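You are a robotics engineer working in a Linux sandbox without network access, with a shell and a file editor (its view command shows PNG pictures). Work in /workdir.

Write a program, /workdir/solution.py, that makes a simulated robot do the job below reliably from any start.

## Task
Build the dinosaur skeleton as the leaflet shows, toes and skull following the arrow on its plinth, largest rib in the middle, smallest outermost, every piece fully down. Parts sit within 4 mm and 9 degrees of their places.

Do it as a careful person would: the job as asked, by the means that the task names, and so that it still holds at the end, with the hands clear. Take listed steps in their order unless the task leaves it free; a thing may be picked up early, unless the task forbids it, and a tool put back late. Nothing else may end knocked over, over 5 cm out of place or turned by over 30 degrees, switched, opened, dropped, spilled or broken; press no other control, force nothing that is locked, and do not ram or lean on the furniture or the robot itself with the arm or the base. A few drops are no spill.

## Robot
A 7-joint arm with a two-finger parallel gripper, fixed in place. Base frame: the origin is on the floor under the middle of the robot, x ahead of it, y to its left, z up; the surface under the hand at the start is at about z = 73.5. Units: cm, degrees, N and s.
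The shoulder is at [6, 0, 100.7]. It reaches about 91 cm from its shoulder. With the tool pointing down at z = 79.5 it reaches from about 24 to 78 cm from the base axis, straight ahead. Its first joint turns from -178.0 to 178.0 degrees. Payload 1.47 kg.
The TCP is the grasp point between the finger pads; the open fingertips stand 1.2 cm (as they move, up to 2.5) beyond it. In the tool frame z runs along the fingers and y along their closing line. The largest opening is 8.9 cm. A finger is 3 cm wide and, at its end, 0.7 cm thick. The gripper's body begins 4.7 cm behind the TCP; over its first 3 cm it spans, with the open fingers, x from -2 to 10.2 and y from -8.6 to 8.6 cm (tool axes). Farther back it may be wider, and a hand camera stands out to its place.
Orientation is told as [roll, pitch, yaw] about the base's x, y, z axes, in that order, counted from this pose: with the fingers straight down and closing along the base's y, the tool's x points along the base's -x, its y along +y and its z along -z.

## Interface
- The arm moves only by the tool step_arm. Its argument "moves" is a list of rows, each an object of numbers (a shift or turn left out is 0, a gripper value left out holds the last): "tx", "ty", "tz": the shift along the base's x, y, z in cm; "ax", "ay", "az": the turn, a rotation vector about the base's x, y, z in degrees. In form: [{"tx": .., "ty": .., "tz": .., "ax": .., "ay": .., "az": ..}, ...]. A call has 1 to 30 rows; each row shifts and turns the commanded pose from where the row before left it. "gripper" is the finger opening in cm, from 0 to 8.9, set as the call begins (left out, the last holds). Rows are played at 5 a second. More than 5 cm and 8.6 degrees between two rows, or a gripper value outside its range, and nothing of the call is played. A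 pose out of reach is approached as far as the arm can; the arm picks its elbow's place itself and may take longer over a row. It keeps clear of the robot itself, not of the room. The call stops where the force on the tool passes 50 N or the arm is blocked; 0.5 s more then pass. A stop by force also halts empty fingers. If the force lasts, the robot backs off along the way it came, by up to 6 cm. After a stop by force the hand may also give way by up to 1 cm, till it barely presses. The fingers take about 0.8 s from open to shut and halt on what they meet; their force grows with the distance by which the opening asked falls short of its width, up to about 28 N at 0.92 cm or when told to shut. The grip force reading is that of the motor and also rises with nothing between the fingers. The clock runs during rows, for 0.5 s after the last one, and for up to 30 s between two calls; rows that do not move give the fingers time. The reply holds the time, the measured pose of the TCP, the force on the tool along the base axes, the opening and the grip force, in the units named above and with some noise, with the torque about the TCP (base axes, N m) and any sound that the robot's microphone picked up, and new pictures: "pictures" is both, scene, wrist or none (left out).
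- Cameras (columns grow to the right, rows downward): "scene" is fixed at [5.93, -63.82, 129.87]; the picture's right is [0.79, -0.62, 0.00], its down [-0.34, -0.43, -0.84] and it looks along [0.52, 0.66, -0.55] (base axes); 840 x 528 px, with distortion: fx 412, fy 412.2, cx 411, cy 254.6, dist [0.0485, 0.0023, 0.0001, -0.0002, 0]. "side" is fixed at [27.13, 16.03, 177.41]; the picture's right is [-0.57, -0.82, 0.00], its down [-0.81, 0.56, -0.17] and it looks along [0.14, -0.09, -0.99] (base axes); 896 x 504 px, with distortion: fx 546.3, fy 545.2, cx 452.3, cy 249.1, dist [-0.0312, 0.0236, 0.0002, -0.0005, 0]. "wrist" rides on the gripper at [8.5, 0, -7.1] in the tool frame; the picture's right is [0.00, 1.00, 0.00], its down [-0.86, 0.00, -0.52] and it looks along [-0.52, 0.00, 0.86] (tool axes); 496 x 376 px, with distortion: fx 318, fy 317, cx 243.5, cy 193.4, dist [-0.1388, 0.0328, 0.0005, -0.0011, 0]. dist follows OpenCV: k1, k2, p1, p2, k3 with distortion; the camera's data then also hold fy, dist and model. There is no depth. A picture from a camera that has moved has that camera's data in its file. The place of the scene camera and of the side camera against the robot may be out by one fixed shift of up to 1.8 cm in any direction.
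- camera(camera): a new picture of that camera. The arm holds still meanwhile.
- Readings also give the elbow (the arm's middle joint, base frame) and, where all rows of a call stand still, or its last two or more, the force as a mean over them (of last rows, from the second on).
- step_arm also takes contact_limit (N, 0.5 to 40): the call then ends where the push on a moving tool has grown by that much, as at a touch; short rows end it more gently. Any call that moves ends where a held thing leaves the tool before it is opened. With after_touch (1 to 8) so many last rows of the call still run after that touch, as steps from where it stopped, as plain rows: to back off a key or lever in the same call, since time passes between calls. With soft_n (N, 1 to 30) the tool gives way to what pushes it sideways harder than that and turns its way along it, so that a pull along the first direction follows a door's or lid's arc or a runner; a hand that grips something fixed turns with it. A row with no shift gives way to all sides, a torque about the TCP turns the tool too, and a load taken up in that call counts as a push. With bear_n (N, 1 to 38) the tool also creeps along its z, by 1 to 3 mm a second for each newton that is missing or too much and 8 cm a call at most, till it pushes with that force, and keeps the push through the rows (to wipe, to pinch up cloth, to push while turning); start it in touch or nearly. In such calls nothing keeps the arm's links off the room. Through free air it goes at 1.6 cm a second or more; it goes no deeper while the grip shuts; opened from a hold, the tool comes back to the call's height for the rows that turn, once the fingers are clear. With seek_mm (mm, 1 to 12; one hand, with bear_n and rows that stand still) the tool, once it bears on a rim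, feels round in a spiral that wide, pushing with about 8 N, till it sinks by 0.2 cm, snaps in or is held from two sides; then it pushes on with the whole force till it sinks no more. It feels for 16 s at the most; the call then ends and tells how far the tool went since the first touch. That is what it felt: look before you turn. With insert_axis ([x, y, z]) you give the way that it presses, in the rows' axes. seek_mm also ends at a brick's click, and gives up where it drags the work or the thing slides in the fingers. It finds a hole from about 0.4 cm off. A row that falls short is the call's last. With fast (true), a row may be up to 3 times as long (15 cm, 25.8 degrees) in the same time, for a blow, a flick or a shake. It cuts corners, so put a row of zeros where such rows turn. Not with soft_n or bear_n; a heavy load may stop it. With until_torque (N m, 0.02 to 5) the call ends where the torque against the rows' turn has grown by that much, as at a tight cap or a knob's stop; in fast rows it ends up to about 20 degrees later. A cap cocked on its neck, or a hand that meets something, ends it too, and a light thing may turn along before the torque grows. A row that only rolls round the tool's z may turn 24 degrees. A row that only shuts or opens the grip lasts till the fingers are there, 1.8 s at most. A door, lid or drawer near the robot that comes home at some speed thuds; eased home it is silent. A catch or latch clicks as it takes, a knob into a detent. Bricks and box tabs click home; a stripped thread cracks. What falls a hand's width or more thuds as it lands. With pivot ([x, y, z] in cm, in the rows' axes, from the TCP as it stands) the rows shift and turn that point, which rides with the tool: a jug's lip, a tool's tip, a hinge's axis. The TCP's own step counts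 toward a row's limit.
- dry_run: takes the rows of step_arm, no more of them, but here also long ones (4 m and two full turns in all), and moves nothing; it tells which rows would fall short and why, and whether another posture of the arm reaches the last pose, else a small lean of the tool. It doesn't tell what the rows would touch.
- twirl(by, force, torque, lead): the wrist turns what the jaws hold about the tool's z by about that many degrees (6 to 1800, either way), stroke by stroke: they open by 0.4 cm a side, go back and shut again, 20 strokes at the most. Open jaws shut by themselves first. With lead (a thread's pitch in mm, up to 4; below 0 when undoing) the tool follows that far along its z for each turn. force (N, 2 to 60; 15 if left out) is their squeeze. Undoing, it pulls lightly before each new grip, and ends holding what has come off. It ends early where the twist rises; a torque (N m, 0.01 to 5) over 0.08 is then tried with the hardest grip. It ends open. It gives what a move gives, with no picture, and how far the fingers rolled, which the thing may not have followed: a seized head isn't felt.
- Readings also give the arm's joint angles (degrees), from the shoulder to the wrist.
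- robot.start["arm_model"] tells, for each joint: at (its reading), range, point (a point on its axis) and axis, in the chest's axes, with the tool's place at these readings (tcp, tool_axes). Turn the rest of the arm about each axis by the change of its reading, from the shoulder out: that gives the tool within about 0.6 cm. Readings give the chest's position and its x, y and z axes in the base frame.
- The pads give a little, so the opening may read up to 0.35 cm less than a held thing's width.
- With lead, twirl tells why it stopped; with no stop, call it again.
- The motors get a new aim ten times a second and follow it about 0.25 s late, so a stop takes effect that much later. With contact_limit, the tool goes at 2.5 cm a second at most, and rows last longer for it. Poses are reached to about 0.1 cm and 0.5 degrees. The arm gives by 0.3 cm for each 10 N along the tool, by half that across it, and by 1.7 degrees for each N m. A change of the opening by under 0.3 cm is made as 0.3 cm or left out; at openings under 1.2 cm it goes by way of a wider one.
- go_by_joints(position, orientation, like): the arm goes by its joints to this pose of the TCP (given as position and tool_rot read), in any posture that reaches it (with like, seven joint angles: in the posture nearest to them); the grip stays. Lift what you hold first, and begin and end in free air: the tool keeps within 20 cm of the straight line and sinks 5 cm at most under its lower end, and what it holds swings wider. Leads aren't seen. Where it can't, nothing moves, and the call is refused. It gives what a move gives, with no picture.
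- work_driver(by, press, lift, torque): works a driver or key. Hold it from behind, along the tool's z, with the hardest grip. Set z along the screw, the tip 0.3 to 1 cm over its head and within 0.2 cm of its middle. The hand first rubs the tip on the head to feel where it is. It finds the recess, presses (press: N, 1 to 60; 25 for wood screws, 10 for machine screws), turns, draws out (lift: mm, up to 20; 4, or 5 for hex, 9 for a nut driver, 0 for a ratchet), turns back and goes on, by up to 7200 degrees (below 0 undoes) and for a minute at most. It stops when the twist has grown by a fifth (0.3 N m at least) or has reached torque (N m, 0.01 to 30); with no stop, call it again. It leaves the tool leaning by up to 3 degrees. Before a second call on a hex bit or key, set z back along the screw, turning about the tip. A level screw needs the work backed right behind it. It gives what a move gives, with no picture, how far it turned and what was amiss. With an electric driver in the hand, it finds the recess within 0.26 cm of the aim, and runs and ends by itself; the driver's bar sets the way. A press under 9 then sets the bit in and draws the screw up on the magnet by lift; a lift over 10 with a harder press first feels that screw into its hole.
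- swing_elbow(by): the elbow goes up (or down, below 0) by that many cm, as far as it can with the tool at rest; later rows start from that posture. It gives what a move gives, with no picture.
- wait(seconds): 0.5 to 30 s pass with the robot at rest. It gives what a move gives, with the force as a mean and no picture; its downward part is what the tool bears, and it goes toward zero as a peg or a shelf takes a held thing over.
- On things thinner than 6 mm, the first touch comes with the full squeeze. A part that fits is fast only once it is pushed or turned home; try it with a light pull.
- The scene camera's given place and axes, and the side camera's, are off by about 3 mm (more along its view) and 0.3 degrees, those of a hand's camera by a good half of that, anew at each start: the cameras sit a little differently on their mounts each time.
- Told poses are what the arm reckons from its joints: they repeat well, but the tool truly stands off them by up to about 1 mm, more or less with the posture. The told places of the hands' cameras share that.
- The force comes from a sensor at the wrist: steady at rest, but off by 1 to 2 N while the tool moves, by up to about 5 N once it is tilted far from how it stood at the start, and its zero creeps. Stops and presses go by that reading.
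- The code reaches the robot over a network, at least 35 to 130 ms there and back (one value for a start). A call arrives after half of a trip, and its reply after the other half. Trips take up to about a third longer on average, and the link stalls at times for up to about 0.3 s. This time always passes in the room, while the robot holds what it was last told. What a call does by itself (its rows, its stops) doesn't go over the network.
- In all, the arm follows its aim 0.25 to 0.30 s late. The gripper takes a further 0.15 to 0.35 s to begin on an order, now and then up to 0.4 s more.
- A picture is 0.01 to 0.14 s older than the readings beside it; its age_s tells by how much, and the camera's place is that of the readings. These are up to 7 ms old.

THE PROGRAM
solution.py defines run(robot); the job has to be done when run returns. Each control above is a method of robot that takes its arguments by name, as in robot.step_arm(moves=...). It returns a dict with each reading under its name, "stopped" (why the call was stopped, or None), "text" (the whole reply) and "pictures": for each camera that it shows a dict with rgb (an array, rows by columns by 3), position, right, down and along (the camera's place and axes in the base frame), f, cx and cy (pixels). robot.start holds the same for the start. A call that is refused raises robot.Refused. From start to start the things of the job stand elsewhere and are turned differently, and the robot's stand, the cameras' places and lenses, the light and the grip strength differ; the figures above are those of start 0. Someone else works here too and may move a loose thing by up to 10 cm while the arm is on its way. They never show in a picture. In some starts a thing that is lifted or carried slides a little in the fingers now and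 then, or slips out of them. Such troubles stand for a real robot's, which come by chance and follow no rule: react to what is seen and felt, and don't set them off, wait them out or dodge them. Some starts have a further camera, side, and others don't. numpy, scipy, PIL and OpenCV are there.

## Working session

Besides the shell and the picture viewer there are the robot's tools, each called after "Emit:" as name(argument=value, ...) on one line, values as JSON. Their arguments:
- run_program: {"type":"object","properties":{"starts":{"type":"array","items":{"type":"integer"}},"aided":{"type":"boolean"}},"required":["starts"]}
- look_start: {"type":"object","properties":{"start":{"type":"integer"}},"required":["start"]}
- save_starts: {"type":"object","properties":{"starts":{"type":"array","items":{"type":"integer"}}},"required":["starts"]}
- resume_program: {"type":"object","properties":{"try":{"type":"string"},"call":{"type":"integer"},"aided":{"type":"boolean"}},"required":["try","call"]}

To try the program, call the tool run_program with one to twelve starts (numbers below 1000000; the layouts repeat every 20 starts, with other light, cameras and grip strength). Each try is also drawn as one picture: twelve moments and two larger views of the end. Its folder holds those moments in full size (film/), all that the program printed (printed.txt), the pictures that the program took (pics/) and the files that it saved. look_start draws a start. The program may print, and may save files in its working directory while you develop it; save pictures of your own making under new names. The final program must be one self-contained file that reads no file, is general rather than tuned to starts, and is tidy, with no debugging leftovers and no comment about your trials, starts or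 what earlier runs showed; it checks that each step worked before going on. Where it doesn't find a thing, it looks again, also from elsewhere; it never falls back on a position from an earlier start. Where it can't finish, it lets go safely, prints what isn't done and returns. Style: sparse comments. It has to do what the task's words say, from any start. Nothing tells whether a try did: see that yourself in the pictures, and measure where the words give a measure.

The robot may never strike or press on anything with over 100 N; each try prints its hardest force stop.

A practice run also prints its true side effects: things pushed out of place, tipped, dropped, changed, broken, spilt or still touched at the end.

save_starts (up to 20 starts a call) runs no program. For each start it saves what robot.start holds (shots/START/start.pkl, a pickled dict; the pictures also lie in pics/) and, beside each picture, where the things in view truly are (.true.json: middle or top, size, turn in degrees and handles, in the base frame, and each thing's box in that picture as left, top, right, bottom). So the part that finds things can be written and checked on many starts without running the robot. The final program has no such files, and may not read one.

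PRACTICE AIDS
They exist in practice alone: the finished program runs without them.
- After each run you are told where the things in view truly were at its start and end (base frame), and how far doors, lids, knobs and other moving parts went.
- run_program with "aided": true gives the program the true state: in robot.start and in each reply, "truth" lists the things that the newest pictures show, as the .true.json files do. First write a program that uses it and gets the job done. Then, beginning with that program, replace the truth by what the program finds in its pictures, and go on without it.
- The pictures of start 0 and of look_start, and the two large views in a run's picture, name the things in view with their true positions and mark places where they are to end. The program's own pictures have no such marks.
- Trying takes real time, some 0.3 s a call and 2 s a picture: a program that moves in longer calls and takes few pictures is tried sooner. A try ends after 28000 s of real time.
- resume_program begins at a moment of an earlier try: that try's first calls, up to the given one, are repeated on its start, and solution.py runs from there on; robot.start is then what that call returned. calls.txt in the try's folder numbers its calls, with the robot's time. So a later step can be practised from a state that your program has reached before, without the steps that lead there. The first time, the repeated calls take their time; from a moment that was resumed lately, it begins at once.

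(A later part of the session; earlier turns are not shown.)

```bash
cd /workdir && sed -n 420,860p solution.py
```

```text
        keep = ((sight * first).sum(1) > 0) != ((sight * second).sum(1) > 0)
        points, along, outward = points[keep], along[keep], (first + second)[keep]
        pixels = self.project(apply(T, points))
        normals = unit(self.project(apply(T, points + 0.01 * along)) - pixels)[:, ::-1] * [1, -1]
        normals *= np.sign(((self.project(apply(T, points + 0.01 * outward)) - pixels) * normals).sum(1))[:, None]
        around = sample(drawing, pixels[:, None] + normals[:, None] * [[-2], [2], [4]], HIDDEN, cv2.INTER_NEAREST)
        keep = (around[:, 0] == prism.colour) & (around[:, 1:].max(1) < prism.colour)
        if not keep.any():
            return np.zeros((0, 8))
        points, pixels, normals = points[keep], pixels[keep], normals[keep]
        shift, weight = self.edges(pixels, normals, prism.colour, reach)
        return np.c_[apply(T, points), normals, pixels + normals * shift[:, None], weight]

    def edges(self, pixels, normals, colour, reach):
        """How far along each normal that colour ends, and how plainly."""
        steps = np.arange(-reach - 3.5, reach + 3.6, 0.5)
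        track = pixels[:, None] + normals[:, None] * steps[:, None]
        hue = sample({GREEN: self.greenness, PAPER: self.light}.get(colour, self.warmth), track)
        hue *= -1 if colour == MAT else 1
        fall = (hue[:, :-6] + hue[:, 1:-5] - hue[:, 5:-1] - hue[:, 6:]) / 2
        covered = sample(self.blocked, track, 1, cv2.INTER_NEAREST)
        fall[(fall < 0) | (covered[:, :-6] + covered[:, 6:] > 0)] = 0
        steps = steps[3:-3]
        peaks = (fall >= np.maximum(np.roll(fall, 1, 1), np.roll(fall, -1, 1))) & (abs(steps) <= reach)
        merit = np.minimum(fall, 0.3 + 0.2 * fall) * peaks / (1 + (steps / reach) ** 2)
        # Blur carries a bright side's hue into a dark one; weighting by brightness undoes that.
        light = sample(self.light, track)
        mass = (fall * np.exp(light[:, 1:-5] + light[:, 5:-1] - 8)) ** 3 + 1e-12
        mass *= np.clip(3 - abs(steps - steps[merit.argmax(1), None]), 0, 1)
        return mass @ steps / mass.sum(1), np.clip((merit.max(1) - 0.06) / 0.12, 0, 1)


def table_colour(views):
    """Warmth, greenness and light of the table: the hue that has the mats' and the plinth's hues beside it."""
    pixels = np.concatenate([np.dstack([v.warmth, v.greenness, v.light])[v.blocked == 0][::5] for v in views])
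    bins = np.arange(-1.2, 1.2, 0.02)
    counts = np.histogram2d(pixels[:, 0], pixels[:, 1], (bins, bins))[0]
    wide = cv2.GaussianBlur(counts, (0, 0), 2)
    support = counts * (np.roll(wide, (22, -9), (0, 1)) + 1) * (np.roll(wide, (4, -16), (0, 1)) + 1)
    hue = bins[list(np.unravel_index(support.argmax(), support.shape))] + 0.01
    return np.median(pixels[(abs(pixels[:, :2] - hue) < (0.08, 0.04)).all(1)], axis=0)


class Plan:
    """The table as seen from straight above, in 1 cm cells round the robot."""
    HALF = 110

    def __init__(self, views, table, height):
        span = np.arange(-self.HALF, self.HALF + 1.0)
        self.points = np.stack(np.meshgrid(span, span, [height]), -1)[:, :, 0]
        self.colours = np.full(self.points.shape[:2], HIDDEN, np.uint8)
        nearest = np.full(self.colours.shape, np.inf)
        for view in views:
            seen = sample(view.colours(table), view.project(self.points), HIDDEN, cv2.INTER_NEAREST)
            away = norm(self.points - view.camera[:3, 3], axis=2)
            better = (seen != HIDDEN) & (away < nearest)
            self.colours[better], nearest[better] = seen[better], away[better]

    def places(self, colour, length, width, count=3):
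        """Likely poses of a rectangle of that colour on the table, each both ways round."""
        own = np.float32(self.colours == colour) + np.float32(0.6) * (self.colours == WOOD) - (self.colours == TABLE)
        x, y = np.meshgrid(*[np.arange(-30, 31)] * 2)
        yaws, scores = np.arange(0, 180, 3), []
        for yaw in np.radians(yaws):
            out = np.maximum(abs(x * np.cos(yaw) + y * np.sin(yaw)) - length / 2,
                             abs(y * np.cos(yaw) - x * np.sin(yaw)) - width / 2)
            scores.append(cv2.filter2D(own, -1, np.clip(-2 * out, -1, 1) * (out < 2) / (length * width)))
        scores, found = np.array(scores), []
        while len(found) < 2 * count and scores.max() > 0.45:
            k, row, column = np.unravel_index(scores.argmax(), scores.shape)
            found += [pose(*self.points[row, column], yaws[k] + flip) for flip in (0, 180)]
            scores[:, norm(self.points - self.points[row, column], axis=2) < 15] = 0
        return found


def place_leaflet(views, table, frame, rng):
    """The pose of the leaflet's foot, somewhere ahead in this frame, at which its rim parts paper from the rest."""
    across, up = np.meshgrid(np.arange(-24.5, 25), np.arange(-3.5, 14))
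    inside = np.minimum(21.2 - abs(across), up)
    points = np.stack([0.485 * up, across, 0.875 * up], -1)[inside < 4]
    papers = [np.float32(view.colours(table) == PAPER) for view in views]
    guesses = rng.uniform((8, -25, -35), (40, 25, 35), (1500, 3))
    for step in (3, 2, 1, 0.5, 0.3, 0):
        poses = frame @ nudged(np.eye(4), np.insert(guesses, [2, 2, 2], 0, axis=1))
        scores = sum(sample(paper, view.project(apply(poses, points))) @ np.sign(inside[inside < 4])
                     for view, paper in zip(views, papers))
        guesses = np.repeat(guesses[np.argsort(-scores)[:10]], 30, 0) + rng.normal(0, step, (300, 3))
    return poses[scores.argmax()] if scores.max() > len(points) / 8 else None


def fit(views, thing, things, slack, reaches=(12, 6, 3, 3), mount_slack=(0, 0), riders=(), unseen=0.0):
    """Moves thing, with its riders, onto the edges seen. slack is how far it may shift along and turn
    about its own axes. Returns the share of the outline that was found, for its worst colour."""
    start, mount = thing.pose, views[0].mount.copy()
    scale = np.r_[slack, np.repeat(mount_slack, 3)]
    basis = np.diag(scale)[scale > 0]
    x = np.zeros(len(basis))

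    def poses(x):
        return np.array([start, mount]) @ nudged(np.eye(4), (x @ basis).reshape(2, 6))

    def misses(x, matches):
        T, M = poses(x)
        return np.concatenate([((view.project(apply(T, m[:, :3]), view.told @ M) - m[:, 5:7]) * m[:, 3:5]).sum(1)
                               for view, m in zip(views, matches)])

    for reach in reaches:
        scene = [solid for other in things if other.known for solid in other.placed_solids()]
        moving = [solid for other in (thing, *riders) for solid in other.placed_solids()]
        matches, colours = [], []
        for view in views:
            drawing = view.draw(scene)
            found = [view.match(prism, T, drawing, reach) for prism, T in moving]
            colours += [prism.colour for (prism, _), m in zip(moving, found) for _ in m]
            matches.append(np.concatenate(found))
            matches[-1][:, :3] = apply(inv(thing.pose), matches[-1][:, :3])
        strength, colours = np.concatenate(matches)[:, 7], np.array(colours)
        if len(strength) < 6:
            return unseen
        # A mat's dark, rounded rim is good for finding it but not for placing it finely.
        trust = np.where((colours == MAT) & (reach < 10), 0.02, 1)
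        for _ in range(5):
            miss = misses(x, matches)
            J = np.array([misses(x + 1e-3 * e, matches) - miss for e in np.eye(len(x))]) / 1e-3
            weight = trust * strength / (1 + (4 * miss / reach) ** 2) ** 2
            x -= np.linalg.solve(J * weight @ J.T + np.eye(len(x)), J * weight @ miss + x)
        T, views[0].mount[:] = poses(x)
        thing.put(T, thing.base)
    good = (strength > 0.2) & (abs(misses(x, matches)) < np.where(colours == MAT, 3, 1.5))
    return min([good.mean()] + [good[colours == c].mean() for c in set(colours) if (colours == c).sum() > 25])


class Clues:
    """The edges and the wood in a view that none of the known solids accounts for."""
    BINS, UNSEEN = 12, 0.35

    def __init__(self, view, solids, table):
        self.view = view
        colours, drawing = view.colours(table), view.draw(solids)
        self.outside = distance_to(np.isin(colours, (TABLE, WOOD, HIDDEN)))
        known = cv2.dilate(view.blocked, np.ones((3, 3)))
        for prism, T in solids:
            for polygon in view.faces(prism, T):
                cv2.polylines(known, [fixed_point(polygon)], True, 1, 3 if prism.plain else 6, shift=3)
                if not prism.plain:
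                    fill(known, polygon, 1)
        self.floor = np.float32(self.UNSEEN) * ((known > 0) | (drawing >= WOOD))
        self.bare = distance_to((colours == WOOD) & (self.floor == 0))

        image = cv2.GaussianBlur(np.log(view.rgb + 30), (0, 0), 0.6)
        dx, dy = (np.int16(1000 * cv2.Sobel(image, -1, a, 1 - a)) for a in (1, 0))
        steep = np.hypot(dx, dy)
        noise = max(3.5 * float(np.median(steep.max(2))), 90)
        edge = (cv2.Canny(dx, dy, noise, 1.6 * noise, L2gradient=True) > 0) & (known == 0) & (self.outside < 3)
        turn = np.angle(((dy - 1j * dx) ** 2).sum(2))
        self.away = np.array([distance_to(edge & (np.cos(turn - middle) > 0.75))
                              for middle in np.arange(self.BINS) * 2 * np.pi / self.BINS])

    def cells(self, flat):
        pixels = flat * self.view.focal + self.view.centre + 0.5
        column, row = np.moveaxis(np.clip(pixels, 0, np.array(self.floor.shape[::-1]) - 1).astype(int), -1, 0)
        return row, column

    def near(self, points):
        """How well each point lies on such an edge, beside such wood."""
        cells = self.cells(flattened(apply(inv(self.view.camera), points)))
        return self.merit(self.away.min(0)[cells] / 3, cells) + self.merit(self.bare[cells] / 4, cells)

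    def merit(self, miss, cells):
        return np.maximum(1 / (1 + miss ** 2), self.floor[cells])

    def support(self, prism, poses, blur, count):
        """How well, at each pose, the prism's nearer face lies on such edges and its body on such wood."""
        pick = np.linspace(0, len(prism.rim) - 1, min(count, len(prism.rim))).astype(int)
        seen = np.float32(inv(self.view.camera) @ poses)
        cells = self.cells(flattened(apply(seen, (prism.rim - 0.25 * prism.rim_normals)[pick[::2]])))
        body = (self.merit(self.bare[cells] / blur, cells) - (self.outside[cells] > blur)).mean(1)

        facing = (seen[:, :3, 1] * unit(seen[:, :3, 3])).sum(1)
        seen[:, :3, 3] -= prism.half * np.sign(facing)[:, None] * seen[:, :3, 1]
        flat = flattened(apply(seen, prism.rim[pick]))
        along = np.cross(prism.rim_normals[pick], [0, 1, 0]) @ np.swapaxes(seen[:, :3, :3], 1, 2)
        along = along[..., :2] - flat * along[..., 2:]
        bins = np.round(np.arctan2(along[..., 1], along[..., 0]) * self.BINS / np.pi).astype(int) % self.BINS
        cells = self.cells(flat)
        outline = self.merit(self.away[(bins, *cells)] / blur, cells).mean(1)
        # Seen edge-on, any outline fits any straight edge.
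        return 0.3 * body + 0.7 * np.minimum(outline, 0.45 + 1.5 * abs(facing))


def evolve(clues, prism, poses, steps, rng, freedom=1.0):
    """Lets each pose climb towards the clues in ever smaller random steps. Returns the best and its score."""
    size = np.sqrt(((prism.rim - prism.middle) ** 2).sum(1).mean())
    poses, back = np.reshape(poses, (-1, 4, 4)) @ pose(*prism.middle), pose(*-prism.middle)
    for step in steps:
        keep = int(np.clip(4000 * step ** 2, 8, 500))
        brood = np.clip(10 * keep // len(poses), 1, 200) + 30 * (step < 0.1)
        jumps = rng.normal(size=(brood, len(poses), 6)) * np.repeat([step, 57 * step / size], 3) * freedom
        jumps *= rng.random(jumps.shape) < 0.6
        jumps[0] = 0
        tried = (poses @ nudged(np.eye(4), jumps.reshape(-1, 6)).reshape(brood, -1, 4, 4)).reshape(-1, 4, 4)
        scores = np.mean([clue.support(prism, tried @ back, 1.2 + 10 * step, 40 if step > 0.1 else 250)
                          for clue in clues], 0).reshape(brood, -1)
        order = np.argsort(-scores.max(0))[:keep]
        poses = tried.reshape(brood, -1, 4, 4)[scores.argmax(0)[order], order]
    return poses[0] @ back, scores.max()


def search(clues, prism, centre, rng):
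    """The likeliest pose, any way up, of a prism within a hand's length of centre, and its score."""
    span = np.arange(-16, 16, 0.4)
    points = np.stack(np.meshgrid(span, span, np.arange(0.5, 20, 0.4)), -1).reshape(-1, 3) + centre
    near = np.mean([clue.near(points) for clue in clues], 0)
    seeds = points[np.argsort(-near)[:4 * len(prism.rim)]]
    count = 30000
    poses = np.tile(np.eye(4), (count, 1, 1))
    lean = np.degrees(np.arcsin(rng.uniform(-1, 1, count)))
    lean[::4] = 90 * np.sign(lean[::4])
    angles = np.c_[rng.uniform(0, 360, count), lean, rng.uniform(0, 360, count)]
    poses[:, :3, :3] = Rotation.from_euler('yxz', angles, degrees=True).as_matrix()
    poses[:, :3, 3] = rng.choice(seeds, count) - apply(poses, rng.choice(prism.rim, count)[:, None])[:, 0]
    return evolve(clues, prism, poses, np.geomspace(0.45, 0.02, 45), rng)


# ---------------------------------------------------------------- the arm

TIP = 2.5


class Arm:
    """Moves the hand frame: origin between the shut fingertips, z up the fingers, y across them."""

    def __init__(self, robot):
        self.robot, self.state = robot, robot.start
        model = robot.start['arm_model']
        chest = np.eye(4)
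        chest[:3, :3] = np.transpose(robot.start['chest axes'])
        chest[:3, 3] = robot.start['chest position']
        self.pivots = apply(chest, model['point'])
        self.axes = unit(np.array(model['axis']) @ chest[:3, :3].T)
        self.zero, self.limits = np.array(model['at']), np.array(model['range'], float)
        self.home = self.hand
        self.shoulder, self.holding = self.pivots[1], False
        # The elbow and the wrist are kept short of straight, and the elbow short of folded.
        bends = np.outer(np.arange(*self.limits[3]), np.eye(7)[3])
        self.limits[3, 0] = bends[norm(self.forward(bends)[1][:, 5] - self.shoulder, axis=1).argmax(), 3]
        self.limits[3, 1], self.limits[5, 0] = 178, 12

    @property
    def hand(self):
        roll, pitch, yaw = self.state['tool_rot']
        return pose(*self.state['position'], yaw, pitch, roll) @ pose(z=-TIP)

    pose, known = hand, True

    @property
    def opening(self):
        return self.state['grip_width']

    @property
    def joints(self):
        return np.array(self.state['joint angles'])

    def bearing(self, point):
        return np.degrees(np.arctan2(point[..., 1] - self.shoulder[1], point[..., 0] - self.shoulder[0]))

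    def forward(self, joints):
        T = np.tile(np.eye(4), (len(joints), 1, 1))
        pivots, axes = [], []
        for pivot, axis, angle in zip(self.pivots, self.axes, (joints - self.zero).T):
            pivots.append(T[:, :3, :3] @ pivot + T[:, :3, 3])
            axes.append(T[:, :3, :3] @ axis)
            link = np.tile(np.eye(4), (len(joints), 1, 1))
            link[:, :3, :3] = Rotation.from_rotvec(np.outer(angle, axis), degrees=True).as_matrix()
            link[:, :3, 3] = pivot - link[:, :3, :3] @ pivot
            T = T @ link
        return T @ self.home, np.stack(pivots, 1), np.stack(axes, 1)

    def postures(self, hands):
        """Elbow-up joint angles for these hand poses, and how strained each is (inf: out of reach)."""
        hands = np.reshape(hands, (-1, 4, 4))
        q = np.tile([0.0, 10, 0, 100, 0, 70, 0], (len(hands), 1))
        q[:, 0] = self.bearing(hands[:, :3, 3] + 25 * hands[:, :3, 2])
        q[:, 6] = 180 + q[:, 0] - yaw_of(hands)
        for _ in range(14):
            T, pivots, axes = self.forward(q)
            turn = Rotation.from_matrix(hands[:, :3, :3] @ np.swapaxes(T[:, :3, :3], 1, 2)).as_rotvec()
            miss = np.c_[hands[:, :3, 3] - T[:, :3, 3], 30 * turn]
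            J = np.concatenate([np.cross(axes, T[:, None, :3, 3] - pivots), 30 * axes], 2)
            J[:, 2] = 0
            step = np.degrees(np.linalg.solve(J @ np.swapaxes(J, 1, 2) + 3 * np.eye(7), J @ miss[..., None]))[..., 0]
            q += step / np.maximum(1, abs(step).max(1, keepdims=True) / 25)
        q[:, 6] = wrap(q[:, 6])
        room = np.minimum(q - self.limits[:, 0], self.limits[:, 1] - q)
        strain = (np.maximum(0, 1 - room / [30, 30, 30, 25, 90, 35, 90]) ** 2).sum(1)
        return q, np.where((norm(miss, axis=1) < 0.5) & (room.min(1) > 4), strain, np.inf)

    def strain(self, hands):
        return self.postures(hands)[1]

    def eased(self, hands, most):
        """The poses, leaning towards the robot by up to that much where the arm would be stretched."""
        hands = np.array(hands).reshape(-1, 4, 4)
        for _ in range(int(most / 1.5)):
            far = self.postures(hands)[0][:, 3] < self.limits[3, 0] + 22
            if not far.any():
                break
            axis = unit(np.cross(hands[far, :3, 3] - self.shoulder, [0, 0, 1]))
            hands[far] = nudged(hands[far], np.c_[0 * axis, 1.5 * axis])
        return hands

    def between(self, start, goal):
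        """Poses along a straight line, turning as the hand would if each joint moved evenly."""
        first, last = self.postures([start, goal])[0]
        count = 2 + int(max(apart(start, goal)[0] / 2.5, norm(last - first) / 7.5))
        hands = self.forward(np.linspace(first, last, count))[0]
        hands[:, :3, 3] = np.linspace(start[:3, 3], goal[:3, 3], count)
        return np.array([start, *hands[1:-1], goal])

    def note(self, reply):
        self.state = reply
        if self.holding and ('left the tool' in (reply['stopped'] or '') or self.opening < 0.15):
            self.holding = False
            raise Trouble('it slipped out of the fingers')
        return reply['stopped']

    def follow(self, hands, stride=4.5, turn=8.0, **options):
        """Goes straight from pose to pose; returns why it stopped early, if it did."""
        rows, at = [], self.hand
        for goal in hands:
            for T in line(at, goal, stride, turn):
                step = step_between(at @ pose(z=TIP), T @ pose(z=TIP))
                rows.append(dict(zip(('tx', 'ty', 'tz', 'ax', 'ay', 'az'), step.tolist())))
                at = T
        for first in range(0, len(rows), 30):
            if stopped := self.note(self.robot.step_arm(moves=rows[first:first + 30], **options)):
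                return stopped
        return None

    def feel(self, shift, force=3):
        """Moves slowly by shift, or till it keeps meeting something; returns how far it is short."""
        end, way, short = self.hand[:3, 3] + shift, unit(np.array(shift, float)), norm(shift)
        while short > 0.1:
            before = short
            if not self.follow([pose(*way * short) @ self.hand], stride=0.2, contact_limit=force):
                break
            short = (end - self.hand[:3, 3]) @ way
            if before - short < 0.15:
                return max(short, 0.01)
        return 0.0

    def rest(self, rows, **options):
        self.note(self.robot.step_arm(moves=[{'tx': 0.0}] * rows, **options))

    def force(self):
        self.rest(4)
        return np.array(self.state['mean force'])

    def grip(self, opening):
        if abs(opening - self.opening) > 0.25:
            self.rest(5, gripper=float(opening))

    def settle(self, goal, point, tolerance=0.06):
        """Brings a point that rides with the hand to where it is with the hand at goal."""
        for _ in range(4):
            miss = (apply(goal, point) - apply(self.hand, point))[0]
            askew = apart(self.hand, goal)[1] > 0.6
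            if norm(miss * [1, 1, 0.5]) < tolerance and not askew:
                return
            self.follow([goal if askew else pose(*miss) @ self.hand])

    def swing(self, hand):
        """Goes there by the joints; tells whether it arrived in the posture meant."""
        tcp, posture = hand @ pose(z=TIP), self.postures(hand)[0][0]
        try:
            self.note(self.robot.go_by_joints(
                position=tcp[:3, 3].tolist(), like=posture.tolist(),
                orientation=Rotation.from_matrix(tcp[:3, :3]).as_euler('xyz', degrees=True).tolist()))
        except self.robot.Refused:
            return False
        return abs(self.joints - posture).max() < 50


# ---------------------------------------------------------------- ways of holding a piece

Grip = namedtuple('Grip', 'pose width fault by_faces')
PLAY = 0.7
PAD = np.stack(np.meshgrid(np.arange(-1.55, 1.6, 0.1), [0], np.arange(0.05, 4, 0.1)), -1).reshape(-1, 3)


def face_grips(piece):
    """Hand poses on the piece with a finger on each face, and what speaks against each."""
    shape = piece.shape
    found = [(piece.hold @ pose(z=abs(pitch) / 35, pitch=pitch), abs(pitch) / 30) for pitch in (0, -12, 12)]
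    for pitch in range(0, 360, 15):
        frame = pose(*shape.middle, pitch=pitch)
        x, _, z = apply(inv(frame), shape.rim).T
        for side in np.arange(-12, 12.1, 1.5):
            under = z[abs(x - side) < 1.3]
            for depth in (0.55, 1.0, 1.8, 3.0) if len(under) else ():
                T = frame @ pose(side, 0, under.max() - depth)
                area = (shape.distance(apply(T, PAD)) < 0).sum() / 100
                if area > 0.8:
                    found.append((T, 0.8 + 1 / area + abs(side) / 10))
    return [Grip(T @ pose(yaw=flip), 2 * shape.half, fault, True) for T, fault in found for flip in (0, 180)]


def edge_grips(piece):
    """The same with the fingers on its rim, which is all that a piece lying flat offers."""
    shape, grips = piece.shape, []
    corners = shape.rings.mean(0)
    rim = np.concatenate([np.linspace(a, b, 2 + int(norm(b - a) / 0.05)) for a, b in zip(corners, np.roll(corners, 1, 0))])
    for tilt in (0, -22, 22, -45, 45, 58):
        tip = pose(z=0.38 - shape.half, pitch=tilt) @ pose(-1.42 * np.sign(tilt), 0, -0.3)
        pad = apply(tip, PAD)
        reach = pad[pad[:, 2] < 0.2, 0]
        for frame in (pose(*shape.middle, pitch=turn, roll=side) for turn in range(0, 360, 15) for side in (-90, 90)):
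            x, y, _ = apply(inv(frame), rim).T
            for at in np.arange(x.min() - reach.max() + 0.8, x.max() - reach.min() - 0.7, 0.4):
                beyond = np.maximum(x - at - reach.max(), at + reach.min() - x)
                pinched = beyond < 0
                sides, *shifted = (np.array([y[beyond < by].min(), y[beyond < by].max()]) for by in (0, -0.25, 0.25))
                slope = abs(shifted - sides).max() / 0.25
                first, second = (x[pinched & (abs(y - side) < 0.04)] for side in sides)
                width = round(sides[1] - sides[0], 1)
                skew = max(first.min() - second.max(), second.min() - first.max(), 0) / max(width, 0.1)
                if 0.5 < width < 7 and slope < 0.4 and skew < 0.2:
                    lever = np.hypot(first.mean(), sides.mean())
                    brink = max(0, x.min() - at - reach.min(), at + reach.max() - x.max()) / np.ptp(reach)
                    fault = 1 + 3 * slope + 5 * skew + lever / 12 + brink / 2 + (tilt / 90) ** 2 + 0.3 / width
                    T = frame @ pose(at, sides.mean()) @ tip @ pose(z=-finger_rise(width))
                    grips.append(Grip(T, width, fault, False))
    return grips


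def rests(shape):
    """The poses in which the shape can lie or stand on a level surface at the origin."""
    turns, middle = [pose(roll=-90), pose(roll=90)], shape.middle[::2]
    hull = cv2.convexHull(np.float32(shape.outline))[:, 0]
    for a, b in zip(hull, np.roll(hull, -1, 0)):
        along = unit(b - a)
```

```bash
cd /workdir && sed -n 860,1270p solution.py
```

```text
        along = unit(b - a)
        foot, height = (middle - a) @ along, (middle - a) @ [-along[1], along[0]]
        if min(foot, norm(b - a) - foot) > 0.08 * height:
            turns.append(pose(pitch=np.degrees(np.arctan2(along[1], along[0]))))
    poses = [turn @ pose(*-shape.middle) for turn in turns]
    return np.array([raised(T, -apply(T, shape.rings)[..., 2].min()) for T in poses])


class Handling:
    """A piece's grips and rests, and which grips can be used in which rest."""

    def __init__(self, piece):
        self.rests, self.grips, suits = rests(piece.shape), [], []
        for grip in face_grips(piece) + edge_grips(piece):
            balls = hand_balls(grip.width + PLAY)
            centres = apply(grip.pose, balls[:, :3])
            if (piece.shape.distance(centres) - balls[:, 3]).min() > 0.15:
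                self.grips.append(grip)
                suits.append(((apply(self.rests, centres)[..., 2] - balls[:, 3]).min(1) > 0.05)
                             & (lean_of(self.rests @ grip.pose) < 53))
        self.suits = np.array(suits)
        self.poses, self.widths, self.faults, self.by_faces = map(np.array, zip(*self.grips))

    def balls(self, chosen):
        return np.array([np.r_[hand_balls(width), hand_balls(width + PLAY)] for width in self.widths[chosen]])

    def costs(self, direct):
        """What is still to do after each grip and from each rest, given the cost of seating it straight away."""
        after = direct
        for _ in range(4):
            resting = 1.5 + np.where(self.suits, (self.faults + after)[:, None], np.inf).min(0)
            after = np.minimum(direct, np.where(self.suits, resting, np.inf).min(1))
        return after, resting

    def distrust(self, grip, by):
        near = norm(self.poses[:, :3, 3] - grip.pose[:3, 3], axis=1) < 1
        self.faults[near & (abs(self.poses[:, :3, 1] @ grip.pose[:3, 1]) > 0.98)] += by


# ---------------------------------------------------------------- the workplace

CAMERA, SIGHT = np.array([-8.5, 0, 9.6]), unit(np.array([0.34, 0, -1]))
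UP = np.array([0.0, 0, 1])
WIDE = 8.9


class Cell:
    """Knows where things are, looks at them, and moves the hand among them."""

    def __init__(self, robot):
        self.arm = Arm(robot)
        self.plinth, self.racks, self.leaflet, self.pieces = make_kit()
        self.stands = [self.plinth, *self.racks]
        self.things = [*self.stands, self.leaflet, *self.pieces]
        self.mount, self.table, self.table_hue, self.plan = np.eye(4), 73.5, None, None
        self.random = np.random.default_rng(0)

    @property
    def held(self):
        return next((piece for piece in self.pieces if piece.base is self.arm), None)

    def solids(self, *but):
        return [solid for thing in self.things if thing.known and thing not in but and thing.base is not self.arm
                for solid in thing.placed_solids()]

    def room(self, points, reach, *but):
        """How far each point is from the nearest thing; exact up to reach."""
        room = points[..., 2] - self.table
        low = room < 28 + reach
        points, least, reach = points[low], room[low], np.broadcast_to(reach, low.shape)[low]
        for prism, T in self.solids(*but):
            corners, near = apply(T, prism.rings.reshape(-1, 3)), np.arange(len(points))
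            for axis in (2, 1, 0):
                along = points[near, axis]
                near = near[np.maximum(corners[:, axis].min() - along, along - corners[:, axis].max()) < reach[near]]
            least[near] = np.minimum(least[near], prism.distance(apply(inv(T), points[near])))
        room[low] = least
        return room

    def gaps(self, poses, balls, *but):
        """The least room, up to 3 cm, round these balls at each of the poses."""
        points = apply(np.reshape(poses, (-1, 4, 4)), balls[..., :3])
        return (self.room(points, balls[..., 3] + 3, *but) - balls[..., 3]).min(1, initial=3)

    def effort(self, hands):
        """The arm's strain at each pose; inf where it is out of reach or the forearm would meet something."""
        joints, strain = self.arm.postures(hands)
        pivots = self.arm.forward(joints)[1]
        forearm = np.linspace(pivots[:, 3], pivots[:, 5], 7, axis=1)
        return np.where(self.room(forearm, 9).min(1) < 8, np.inf, strain)

    def lifted(self, hands):
        """The poses, raised till hand and load are clear of everything, with room for the load to slide."""
        hands, bodies = np.array(hands), [(0, hand_balls(round(self.arm.opening, 1)))]
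        if piece := self.held:
            bodies += [(slide, piece.balls(piece.local)) for slide in np.linspace(0, max(piece.overlap - 0.5, 1), 3)]
        tight = np.ones(len(hands), bool)
        while tight.any():
            tight[tight] = np.min([self.gaps(raised(hands[tight], -slide), balls) for slide, balls in bodies], 0) < 1.6
            hands[tight, 2, 3] += 0.7
        return hands

    def route(self, start, goal):
        """A way that rises just enough to pass over everything."""
        hands = self.lifted(self.arm.between(start, goal))
        z = np.pad(hands[:, 2, 3], 1, 'edge')
        z = np.max([z[:-2], z[1:-1], z[2:]], 0)
        hands[:, 2, 3] = np.minimum(np.maximum.accumulate(z), np.maximum.accumulate(z[::-1])[::-1])
        return self.arm.eased([*hands, goal], 9)

    def station(self, bearing, radius, height):
        return pose(*apply(pose(*self.arm.shoulder[:2], self.table, bearing), [radius, 0, height])[0])

    def travel(self, goal, lead=()):
        """Takes the hand, by way of the poses in lead, to a pose in free air."""
        arm = self.arm
        start = lead[-1] if lead else arm.hand
        distance, turn = apart(start, goal)
        if not self.held and (distance > 25 or turn > 100 or abs(arm.joints[2]) > 25):
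            ends = arm.eased([raised(T, max(0, self.table + 28 - T[2, 3])) for T in (start, goal)], 30)
            if np.isfinite(arm.strain(ends)).all():
                arm.follow([*lead, *self.route(start, ends[0])])
                if not arm.swing(ends[1]):
                    arm.swing(self.station(arm.bearing(goal[:3, 3]), 42, 30) @ pose(yaw=yaw_of(goal)))
                start, lead = arm.hand, ()
        way = self.route(start, goal)
        stopped = arm.follow([*lead, *way])
        distance, turn = apart(arm.hand, way[-1])
        if stopped or distance > 1 or turn > 3:
            raise Trouble(f'the arm fell short: {stopped or "out of reach"}')

    def look(self):
        self.arm.rest(1, pictures='wrist')
        return View(self.arm.state['pictures']['wrist'], self.arm.hand, self.arm.opening, self.mount)

    def look_round(self, points, distance, count, *but):
        """Pictures of these points from well apart, with as little as may be in the way."""
        points = np.reshape(points, (-1, 3))
        centre, spin = points.mean(0), self.random.uniform(0, 45)
        leans = [(0, 0)] + [(lean, towards + spin) for lean in (20, 36) for towards in range(0, 360, 45)]
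        choices = [(*lean, yaw + spin, back) for lean in leans for yaw in range(0, 360, 45) for back in (0, 6)]
        hands = np.array([pose(*centre, towards, lean) @ pose(yaw=yaw - towards) @ pose(*-CAMERA - (distance + back) * SIGHT)
                          for lean, towards, yaw, back in choices])
        eyes = apply(hands, CAMERA)
        sights = unit(eyes[:, 0] - centre)
        rays = points[:, None] + unit(eyes - points)[:, :, None] * np.arange(1, 14, 0.5)[:, None]
        cost = self.effort(hands) + np.array(choices) @ [0.006, 0, 0, 0.05]
        cost += 1.5 * (self.room(rays, 0.1, *but).min(2) < 0.05).mean(1)
        cost[(self.lifted(hands)[:, 2, 3] > hands[:, 2, 3]) | (sights[:, 2] < 0.55)] = np.inf
        chosen, views = [], []
        while len(chosen) < count and np.isfinite(cost.min()):
            chosen.append(cost.argmin())
            cost += 2 * np.maximum(0, 1 - norm(sights - sights[chosen[-1]], axis=1) / 0.9) ** 2
            cost += 0.5 * np.maximum(0, 1 - abs(wrap(yaw_of(hands) - yaw_of(hands[chosen[-1]]))) / 80)
        rolls = self.arm.postures(hands)[0][chosen, 6]
        for k in np.argsort(rolls * np.sign(rolls.sum() - len(rolls) * self.arm.joints[6])):
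            try:
                self.travel(hands[chosen[k]])
            except Trouble:
                continue
            views.append(self.look())
        if not views:
            raise Trouble('there is nowhere to look from')
        return views

    def look_at(self, piece, T, count):
        rim = piece.shape.rim
        return self.look_round(apply(T, rim[::len(rim) // 8]), 16.5 + 0.4 * np.ptp(rim[:, 0]), count, piece)

    def stand_back(self):
        """Lifts the empty hand and opens it, so that the fingers hide little."""
        self.arm.follow(self.route(self.arm.hand, self.lifted([raised(self.arm.hand, 5)])[0]))
        self.arm.grip(WIDE)

    def overview(self, bearings, radius=46, pitch=25):
        arm, views = self.arm, []
        arm.follow(self.route(arm.hand, raised(arm.hand, max(0, self.table + 32 - arm.hand[2, 3]))))
        if not self.held:
            arm.grip(WIDE)
        for bearing in bearings:
            arm.swing(self.station(bearing, radius, 38) @ pose(yaw=bearing + 180, pitch=pitch))
            views.append(self.look())
        return views

    def spot(self, stand, views):
        """Searches these pictures all over for the plinth or a rack."""
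        slab, before = stand.solids[0][0], stand.local
        riders, tried = [piece for piece in self.pieces if piece.base is stand], [(0.6, before)]
        for T in Plan(views, self.table_hue, self.table).places(slab.colour, np.ptp(slab.outline[:, 0]), 2 * slab.half):
            if before is None or apart(before, T)[1] < 90:
                stand.put(T)
                score = fit(views, stand, [stand, *riders], [2, 2, 1, 0, 0, 5], (20, 10, 5, 3),
                            riders=() if stand is self.plinth else riders)
                tried.append((score, stand.pose))
        stand.put(max(tried, key=lambda t: t[0])[1])
        return stand.local is not before

    def survey(self):
        """Finds the plinth, the racks, the leaflet and the free table."""
        views = []
        for bearings, radius in (((-45, 0, 45, 90), 46), ((68, 22, -22, -68), 54), ((-100, -35, 10, 55, 115), 38)):
            views += self.overview(bearings, radius)
            self.table_hue = table_colour(views)
            if all(self.spot(stand, views) for stand in self.stands):
                break
        else:
            raise Trouble('the plinth or a rack is not to be seen')
        self.table = np.median([stand.pose[2, 3] for stand in self.stands])
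        views += self.overview([yaw_of(self.outward)], 56, 45)
        self.plan = Plan(views, self.table_hue, self.table)
        self.leaflet.put(place_leaflet(views, self.table_hue, self.outward, self.random))
        return views

    @property
    def outward(self):
        """A frame midway between the racks, with x pointing away from the robot's edge of the table."""
        first, second = (rack.pose[:3, 3] for rack in self.racks)
        across = np.cross(first - second, UP)
        across *= np.sign(across @ (first + second - 2 * self.arm.shoulder))
        return pose(*(first + second) / 2, np.degrees(np.arctan2(across[1], across[0])))

    def calibrate(self):
        """Works out how the camera sits on the hand from pictures of the plinth, far and near."""
        for _ in range(3):
            far = self.survey()
            near = self.look_round(apply(self.plinth.pose, [0, 0, 2]), 19, 7)
            score = fit(far + near, self.plinth, self.things, [1, 1, 1, 0, 0, 5], (16, 8, 4, 3), (0.2, 0.2))
            if len(near) > 3 and score > 0.72:
                self.table = self.plinth.pose[2, 3]
                for rack in self.racks:
                    rack.local[2, 3] = self.table
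                return
            self.mount[:] = np.eye(4)
        raise Trouble('the pictures of the plinth do not agree')

    def track(self, stand, views):
        """Brings the plinth's or a rack's pose up to date; tells whether it was about where expected."""
        before = stand.pose
        riders = [piece for piece in self.pieces if piece.base is stand and stand is not self.plinth]
        score = fit(views, stand, self.things, [1, 1, 0.03, 0, 0, 3], riders=riders, unseen=1.0)
        distance, turn = apart(before, stand.pose)
        if score > 0.5 and distance + turn / 5 < 1:
            return True
        stand.put(before)
        if not self.spot(stand, self.look_round(before[:3, 3] + 2 * UP, 38, 2, *self.things)):
            self.survey()
        return False

    def locate(self, piece, views, guess):
        """The best pose and score for the piece in these pictures: near the guess, in its rack or on the model."""
        for stand in self.stands:
            if norm(stand.pose[:2, 3] - guess[:2, 3]) < 25:
                before = stand.pose
                if fit(views, stand, self.things, [1, 1, 0.03, 0, 0, 3]) < 0.6:
                    stand.put(before)
                    self.spot(stand, views)
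        clues = [Clues(view, self.solids(piece), self.table_hue) for view in views]
        centre = np.r_[apply(guess, piece.shape.middle)[0, :2], self.table]
        found = [search(clues, piece.shape, centre, self.random) for _ in range(2)]
        found.append(evolve(clues, piece.shape, [guess] * 20, np.geomspace(0.15, 0.02, 20), self.random))
        found += [(T, 0.08 + np.mean([clue.support(piece.shape, T[None], 2, 250) for clue in clues]))
                  for T in (piece.socket.pose, piece.seat.pose) if norm(T[:2, 3] - centre[:2]) < 12]
        for k, (T, score) in enumerate(found):
            piece.put(T)
            share = fit(views, piece, self.things, [0.2, 0.2, 0.2, 3, 3, 3], (6, 4, 3))
            found[k] = piece.pose if share > 0.8 else T, score + 0.35 * max(0, share - 0.6) - self.doubt(piece, T)
        piece.put(None)
        return max(found, key=lambda f: f[1])

    def doubt(self, piece, T):
        """What speaks against the piece resting at T: lying within something, in mid-air or far away."""
        gap = self.gaps(T, piece.balls(pose()), piece)[0]
        return (max(0, -0.6 - gap) + max(0, gap - 0.3 - piece.shape.half) + (norm(T[:3, 3] - self.arm.shoulder) > 90)) / 5

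    def find(self, piece):
        """Looks for a piece where it was last, then ever farther off, and measures how it lies."""
        start = np.r_[apply(piece.last_seen, piece.shape.middle)[0, :2], self.table + 3]
        points = [apply(pose(*start, yaw), [radius, 0, 0])[0]
                  for radius, step in ((0, 360), (15, 60), (29, 30)) for yaw in range(0, 360, step)]
        points.append(apply(self.plinth.pose, [0, 0, 10])[0])
        for point in sorted(points, key=lambda point: norm(point - start)):
            if apply(inv(self.outward), point)[0, 0] < -28 or norm(point - self.arm.shoulder) > 88:
                continue
            guess = pose(*(point - start) * [1, 1, 0]) @ piece.last_seen
            with suppress(Trouble):
                self.stand_back()
                T, score = self.locate(piece, self.look_round(point, 30, 4, *self.things), guess)
                if score > 0.4:
                    T, score = self.locate(piece, self.look_at(piece, T, 4), T)
                if score > 0.54:
                    piece.put(self.levelled(piece, T))
                    return True
        return False

    def levelled(self, piece, T):
        """T, made to rest truly on the table, a mat or the plinth if it nearly does."""
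        middle = apply(T, piece.shape.middle)[0]
        for rest in rests(piece.shape):
            for height in self.table + np.array([0, 0.8, 2]):
                level = pose(*middle[:2], height, yaw_of(T @ inv(rest))) @ rest
                if norm(apply(T, piece.shape.rim) - apply(level, piece.shape.rim), axis=1).max() < 0.28:
                    return level
        return T


# ---------------------------------------------------------------- planning a move

class Planner(Cell):
    """Chooses how to take a piece, and where to put it down if it cannot go straight to its seat."""

    def __init__(self, robot):
        super().__init__(robot)
        self.handlings = {}

    def handling(self, piece):
        if piece.name not in self.handlings:
            self.handlings[piece.name] = Handling(piece)
        return self.handlings[piece.name]

    def seating(self, piece):
        """For each way round and each grip, the cost of seating the piece so held, and the last joint's angle."""
        ways = self.handling(piece)
        usable = np.flatnonzero(ways.by_faces & (lean_of(ways.poses) < 32))
        cost, roll = np.full((len(piece.turns), len(ways.grips)), np.inf), np.zeros((len(piece.turns), len(ways.grips)))
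        for k, turn in enumerate(piece.turns):
            hands = raised(piece.seat.pose @ turn @ ways.poses[usable], 0.8)
            clear = self.gaps(hands, ways.balls(usable), piece) > 0
            cost[k, usable] = np.where(clear, self.effort(hands) + lean_of(hands) / 60, np.inf)
            roll[k, usable] = self.arm.postures(hands)[0][:, 6]
        return cost, roll

    def way_out(self, hand, balls, *but):
        """The direction of the clearest straight way from this pose to free air, and what speaks against it."""
        ways = [UP, hand[:3, 2]] + [unit(pose(yaw=yaw_of(hand) + yaw)[:3, 0] + 0.2 * UP) for yaw in range(0, 360, 45)]
        shifts = [[way * min(s, 10) + UP * max(0, s - 10) for s in np.arange(0.8, 20, 0.6)] for way in ways]
        hands = np.tile(hand, (len(ways), len(shifts[0]), 1, 1))
        hands[..., :3, 3] += shifts
        if self.gaps(hands[0], balls, *but).min() > 0.1:
            return UP, 0.0
        room = self.gaps(hands, balls, *but).reshape(len(ways), -1)
        cost = np.maximum(0, 0.1 - room).sum(1) * 2 + np.minimum(np.arange(len(ways)), 2) / 4
        return ways[cost.argmin()], cost.min()

    def lift_way(self, piece, hand, width):
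        if lean_of(piece.pose) < 12 and (piece.base is not None or piece.within(3, 20)):
            return UP, 0.0
        return self.way_out(hand, np.r_[hand_balls(width), piece.balls(inv(hand) @ piece.pose)], piece, *self.racks)

    def choose(self, piece):
        """A grip, if there is room for one, and the way round to seat the piece, if that grip allows it."""
        ways = self.handling(piece)
        seating, rolls = self.seating(piece)
        after = ways.costs(seating.min(0))[0]
        hands = piece.pose @ ways.poses
        some = np.flatnonzero((lean_of(hands) < 66) & np.isfinite(after))
        some = some[np.argsort((ways.faults + after)[some])][:None if piece.base is None else 12]
        room = self.gaps(hands[some], ways.balls(some), piece) if len(some) else np.zeros(0)
        some, room = some[room > -0.08], room[room > -0.08]
        if not len(some):
            return None, None
        hands = self.arm.eased(hands[some], 3)
        cost = (ways.faults + after)[some] + self.effort(hands) + (lean_of(hands) / 70) ** 4 + 4 * np.maximum(0, 0.07 - room)
        best = (np.inf, None)
        for k in np.argsort(cost)[:40]:
            if cost[k] < best[0]:
                width = ways.widths[some[k]]
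                total = cost[k] + self.way_out(hands[k], hand_balls(width + PLAY))[1] + self.lift_way(piece, hands[k], width)[1]
                best = min(best, (total, k))
        if best[1] is None:
            return None, None
        index = some[best[1]]
        grip = ways.grips[index]
        if seating[:, index].min() > after[index]:
            return grip, None
        roll = self.arm.postures(hands[best[1]])[0][0, 6]
        return grip, piece.turns[np.argmin(seating[:, index] + abs(rolls[:, index] - roll) / 400)]

    def parking(self, piece, grip):
        """A rest on the free table that can be reached with this grip and left with a better one."""
        ways = self.handling(piece)
        after, resting = ways.costs(self.seating(piece)[0].min(0))
        index = next(k for k, other in enumerate(ways.grips) if other is grip)
        rest = np.where(ways.suits[index], np.minimum(resting, 50), 60 + lean_of(ways.rests @ grip.pose)).argmin()
        onward = np.where(ways.suits[:, rest], ways.faults + after, np.inf)

        points = self.plan.points * [1, 1, 0] + self.table * UP
        x, y, _ = np.moveaxis(apply(inv(self.outward), points), -1, 0)
        free = (self.plan.colours == TABLE) & (x > -14) & (x < 35) & (abs(y) < 60) & (self.room(points + UP, 1, piece) > 0.6)
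        space = distance_to(~free)
        places = np.array([pose(*point[:2], self.table, yaw) for point in points[::3, ::3][space[::3, ::3] > 3.5]
                           for yaw in range(0, 360, 30)]).reshape(-1, 4, 4) @ ways.rests[rest]
        if not len(places):
            raise Trouble('there is no free place on the table')
        spare = sample(space, apply(places, piece.shape.rim)[..., :2] + Plan.HALF).min(1)
        cost = np.where(spare > 1.5, 3 / np.clip(spare, 1, 9), np.inf) + norm(places[:, :3, 3] - piece.middle, axis=1) / 100
        cost += self.effort(places @ grip.pose) + abs(wrap(yaw_of(places @ grip.pose) - yaw_of(piece.pose @ grip.pose))) / 600
        order = np.argsort(cost)[:300]
        places, cost = places[order], cost[order]

        def hindrance(k):
            hands, balls = places @ ways.poses[k], hand_balls(ways.widths[k] + 1.5)
            room = np.min([self.gaps(raised(hands, height), balls, piece) for height in (1.8, 6)], 0)
            return np.where(room > 1.1, self.effort(hands), np.inf)

        cost += hindrance(index) + np.min([onward[k] + np.minimum(hindrance(k), 5) for k in np.argsort(onward)[:4]], 0)
        cost[self.gaps(raised(places, 2.2), piece.balls(pose()), piece) < 2] = np.inf
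        cost[np.argsort(cost)[40:]] = np.inf
        for k in np.flatnonzero(np.isfinite(cost)):
            way = self.arm.between(*raised(np.array([piece.pose, places[k]]) @ grip.pose, 8))
            cost[k] += min(self.arm.strain(way).max() / 3, 4)
        if np.isinf(cost.min()):
```

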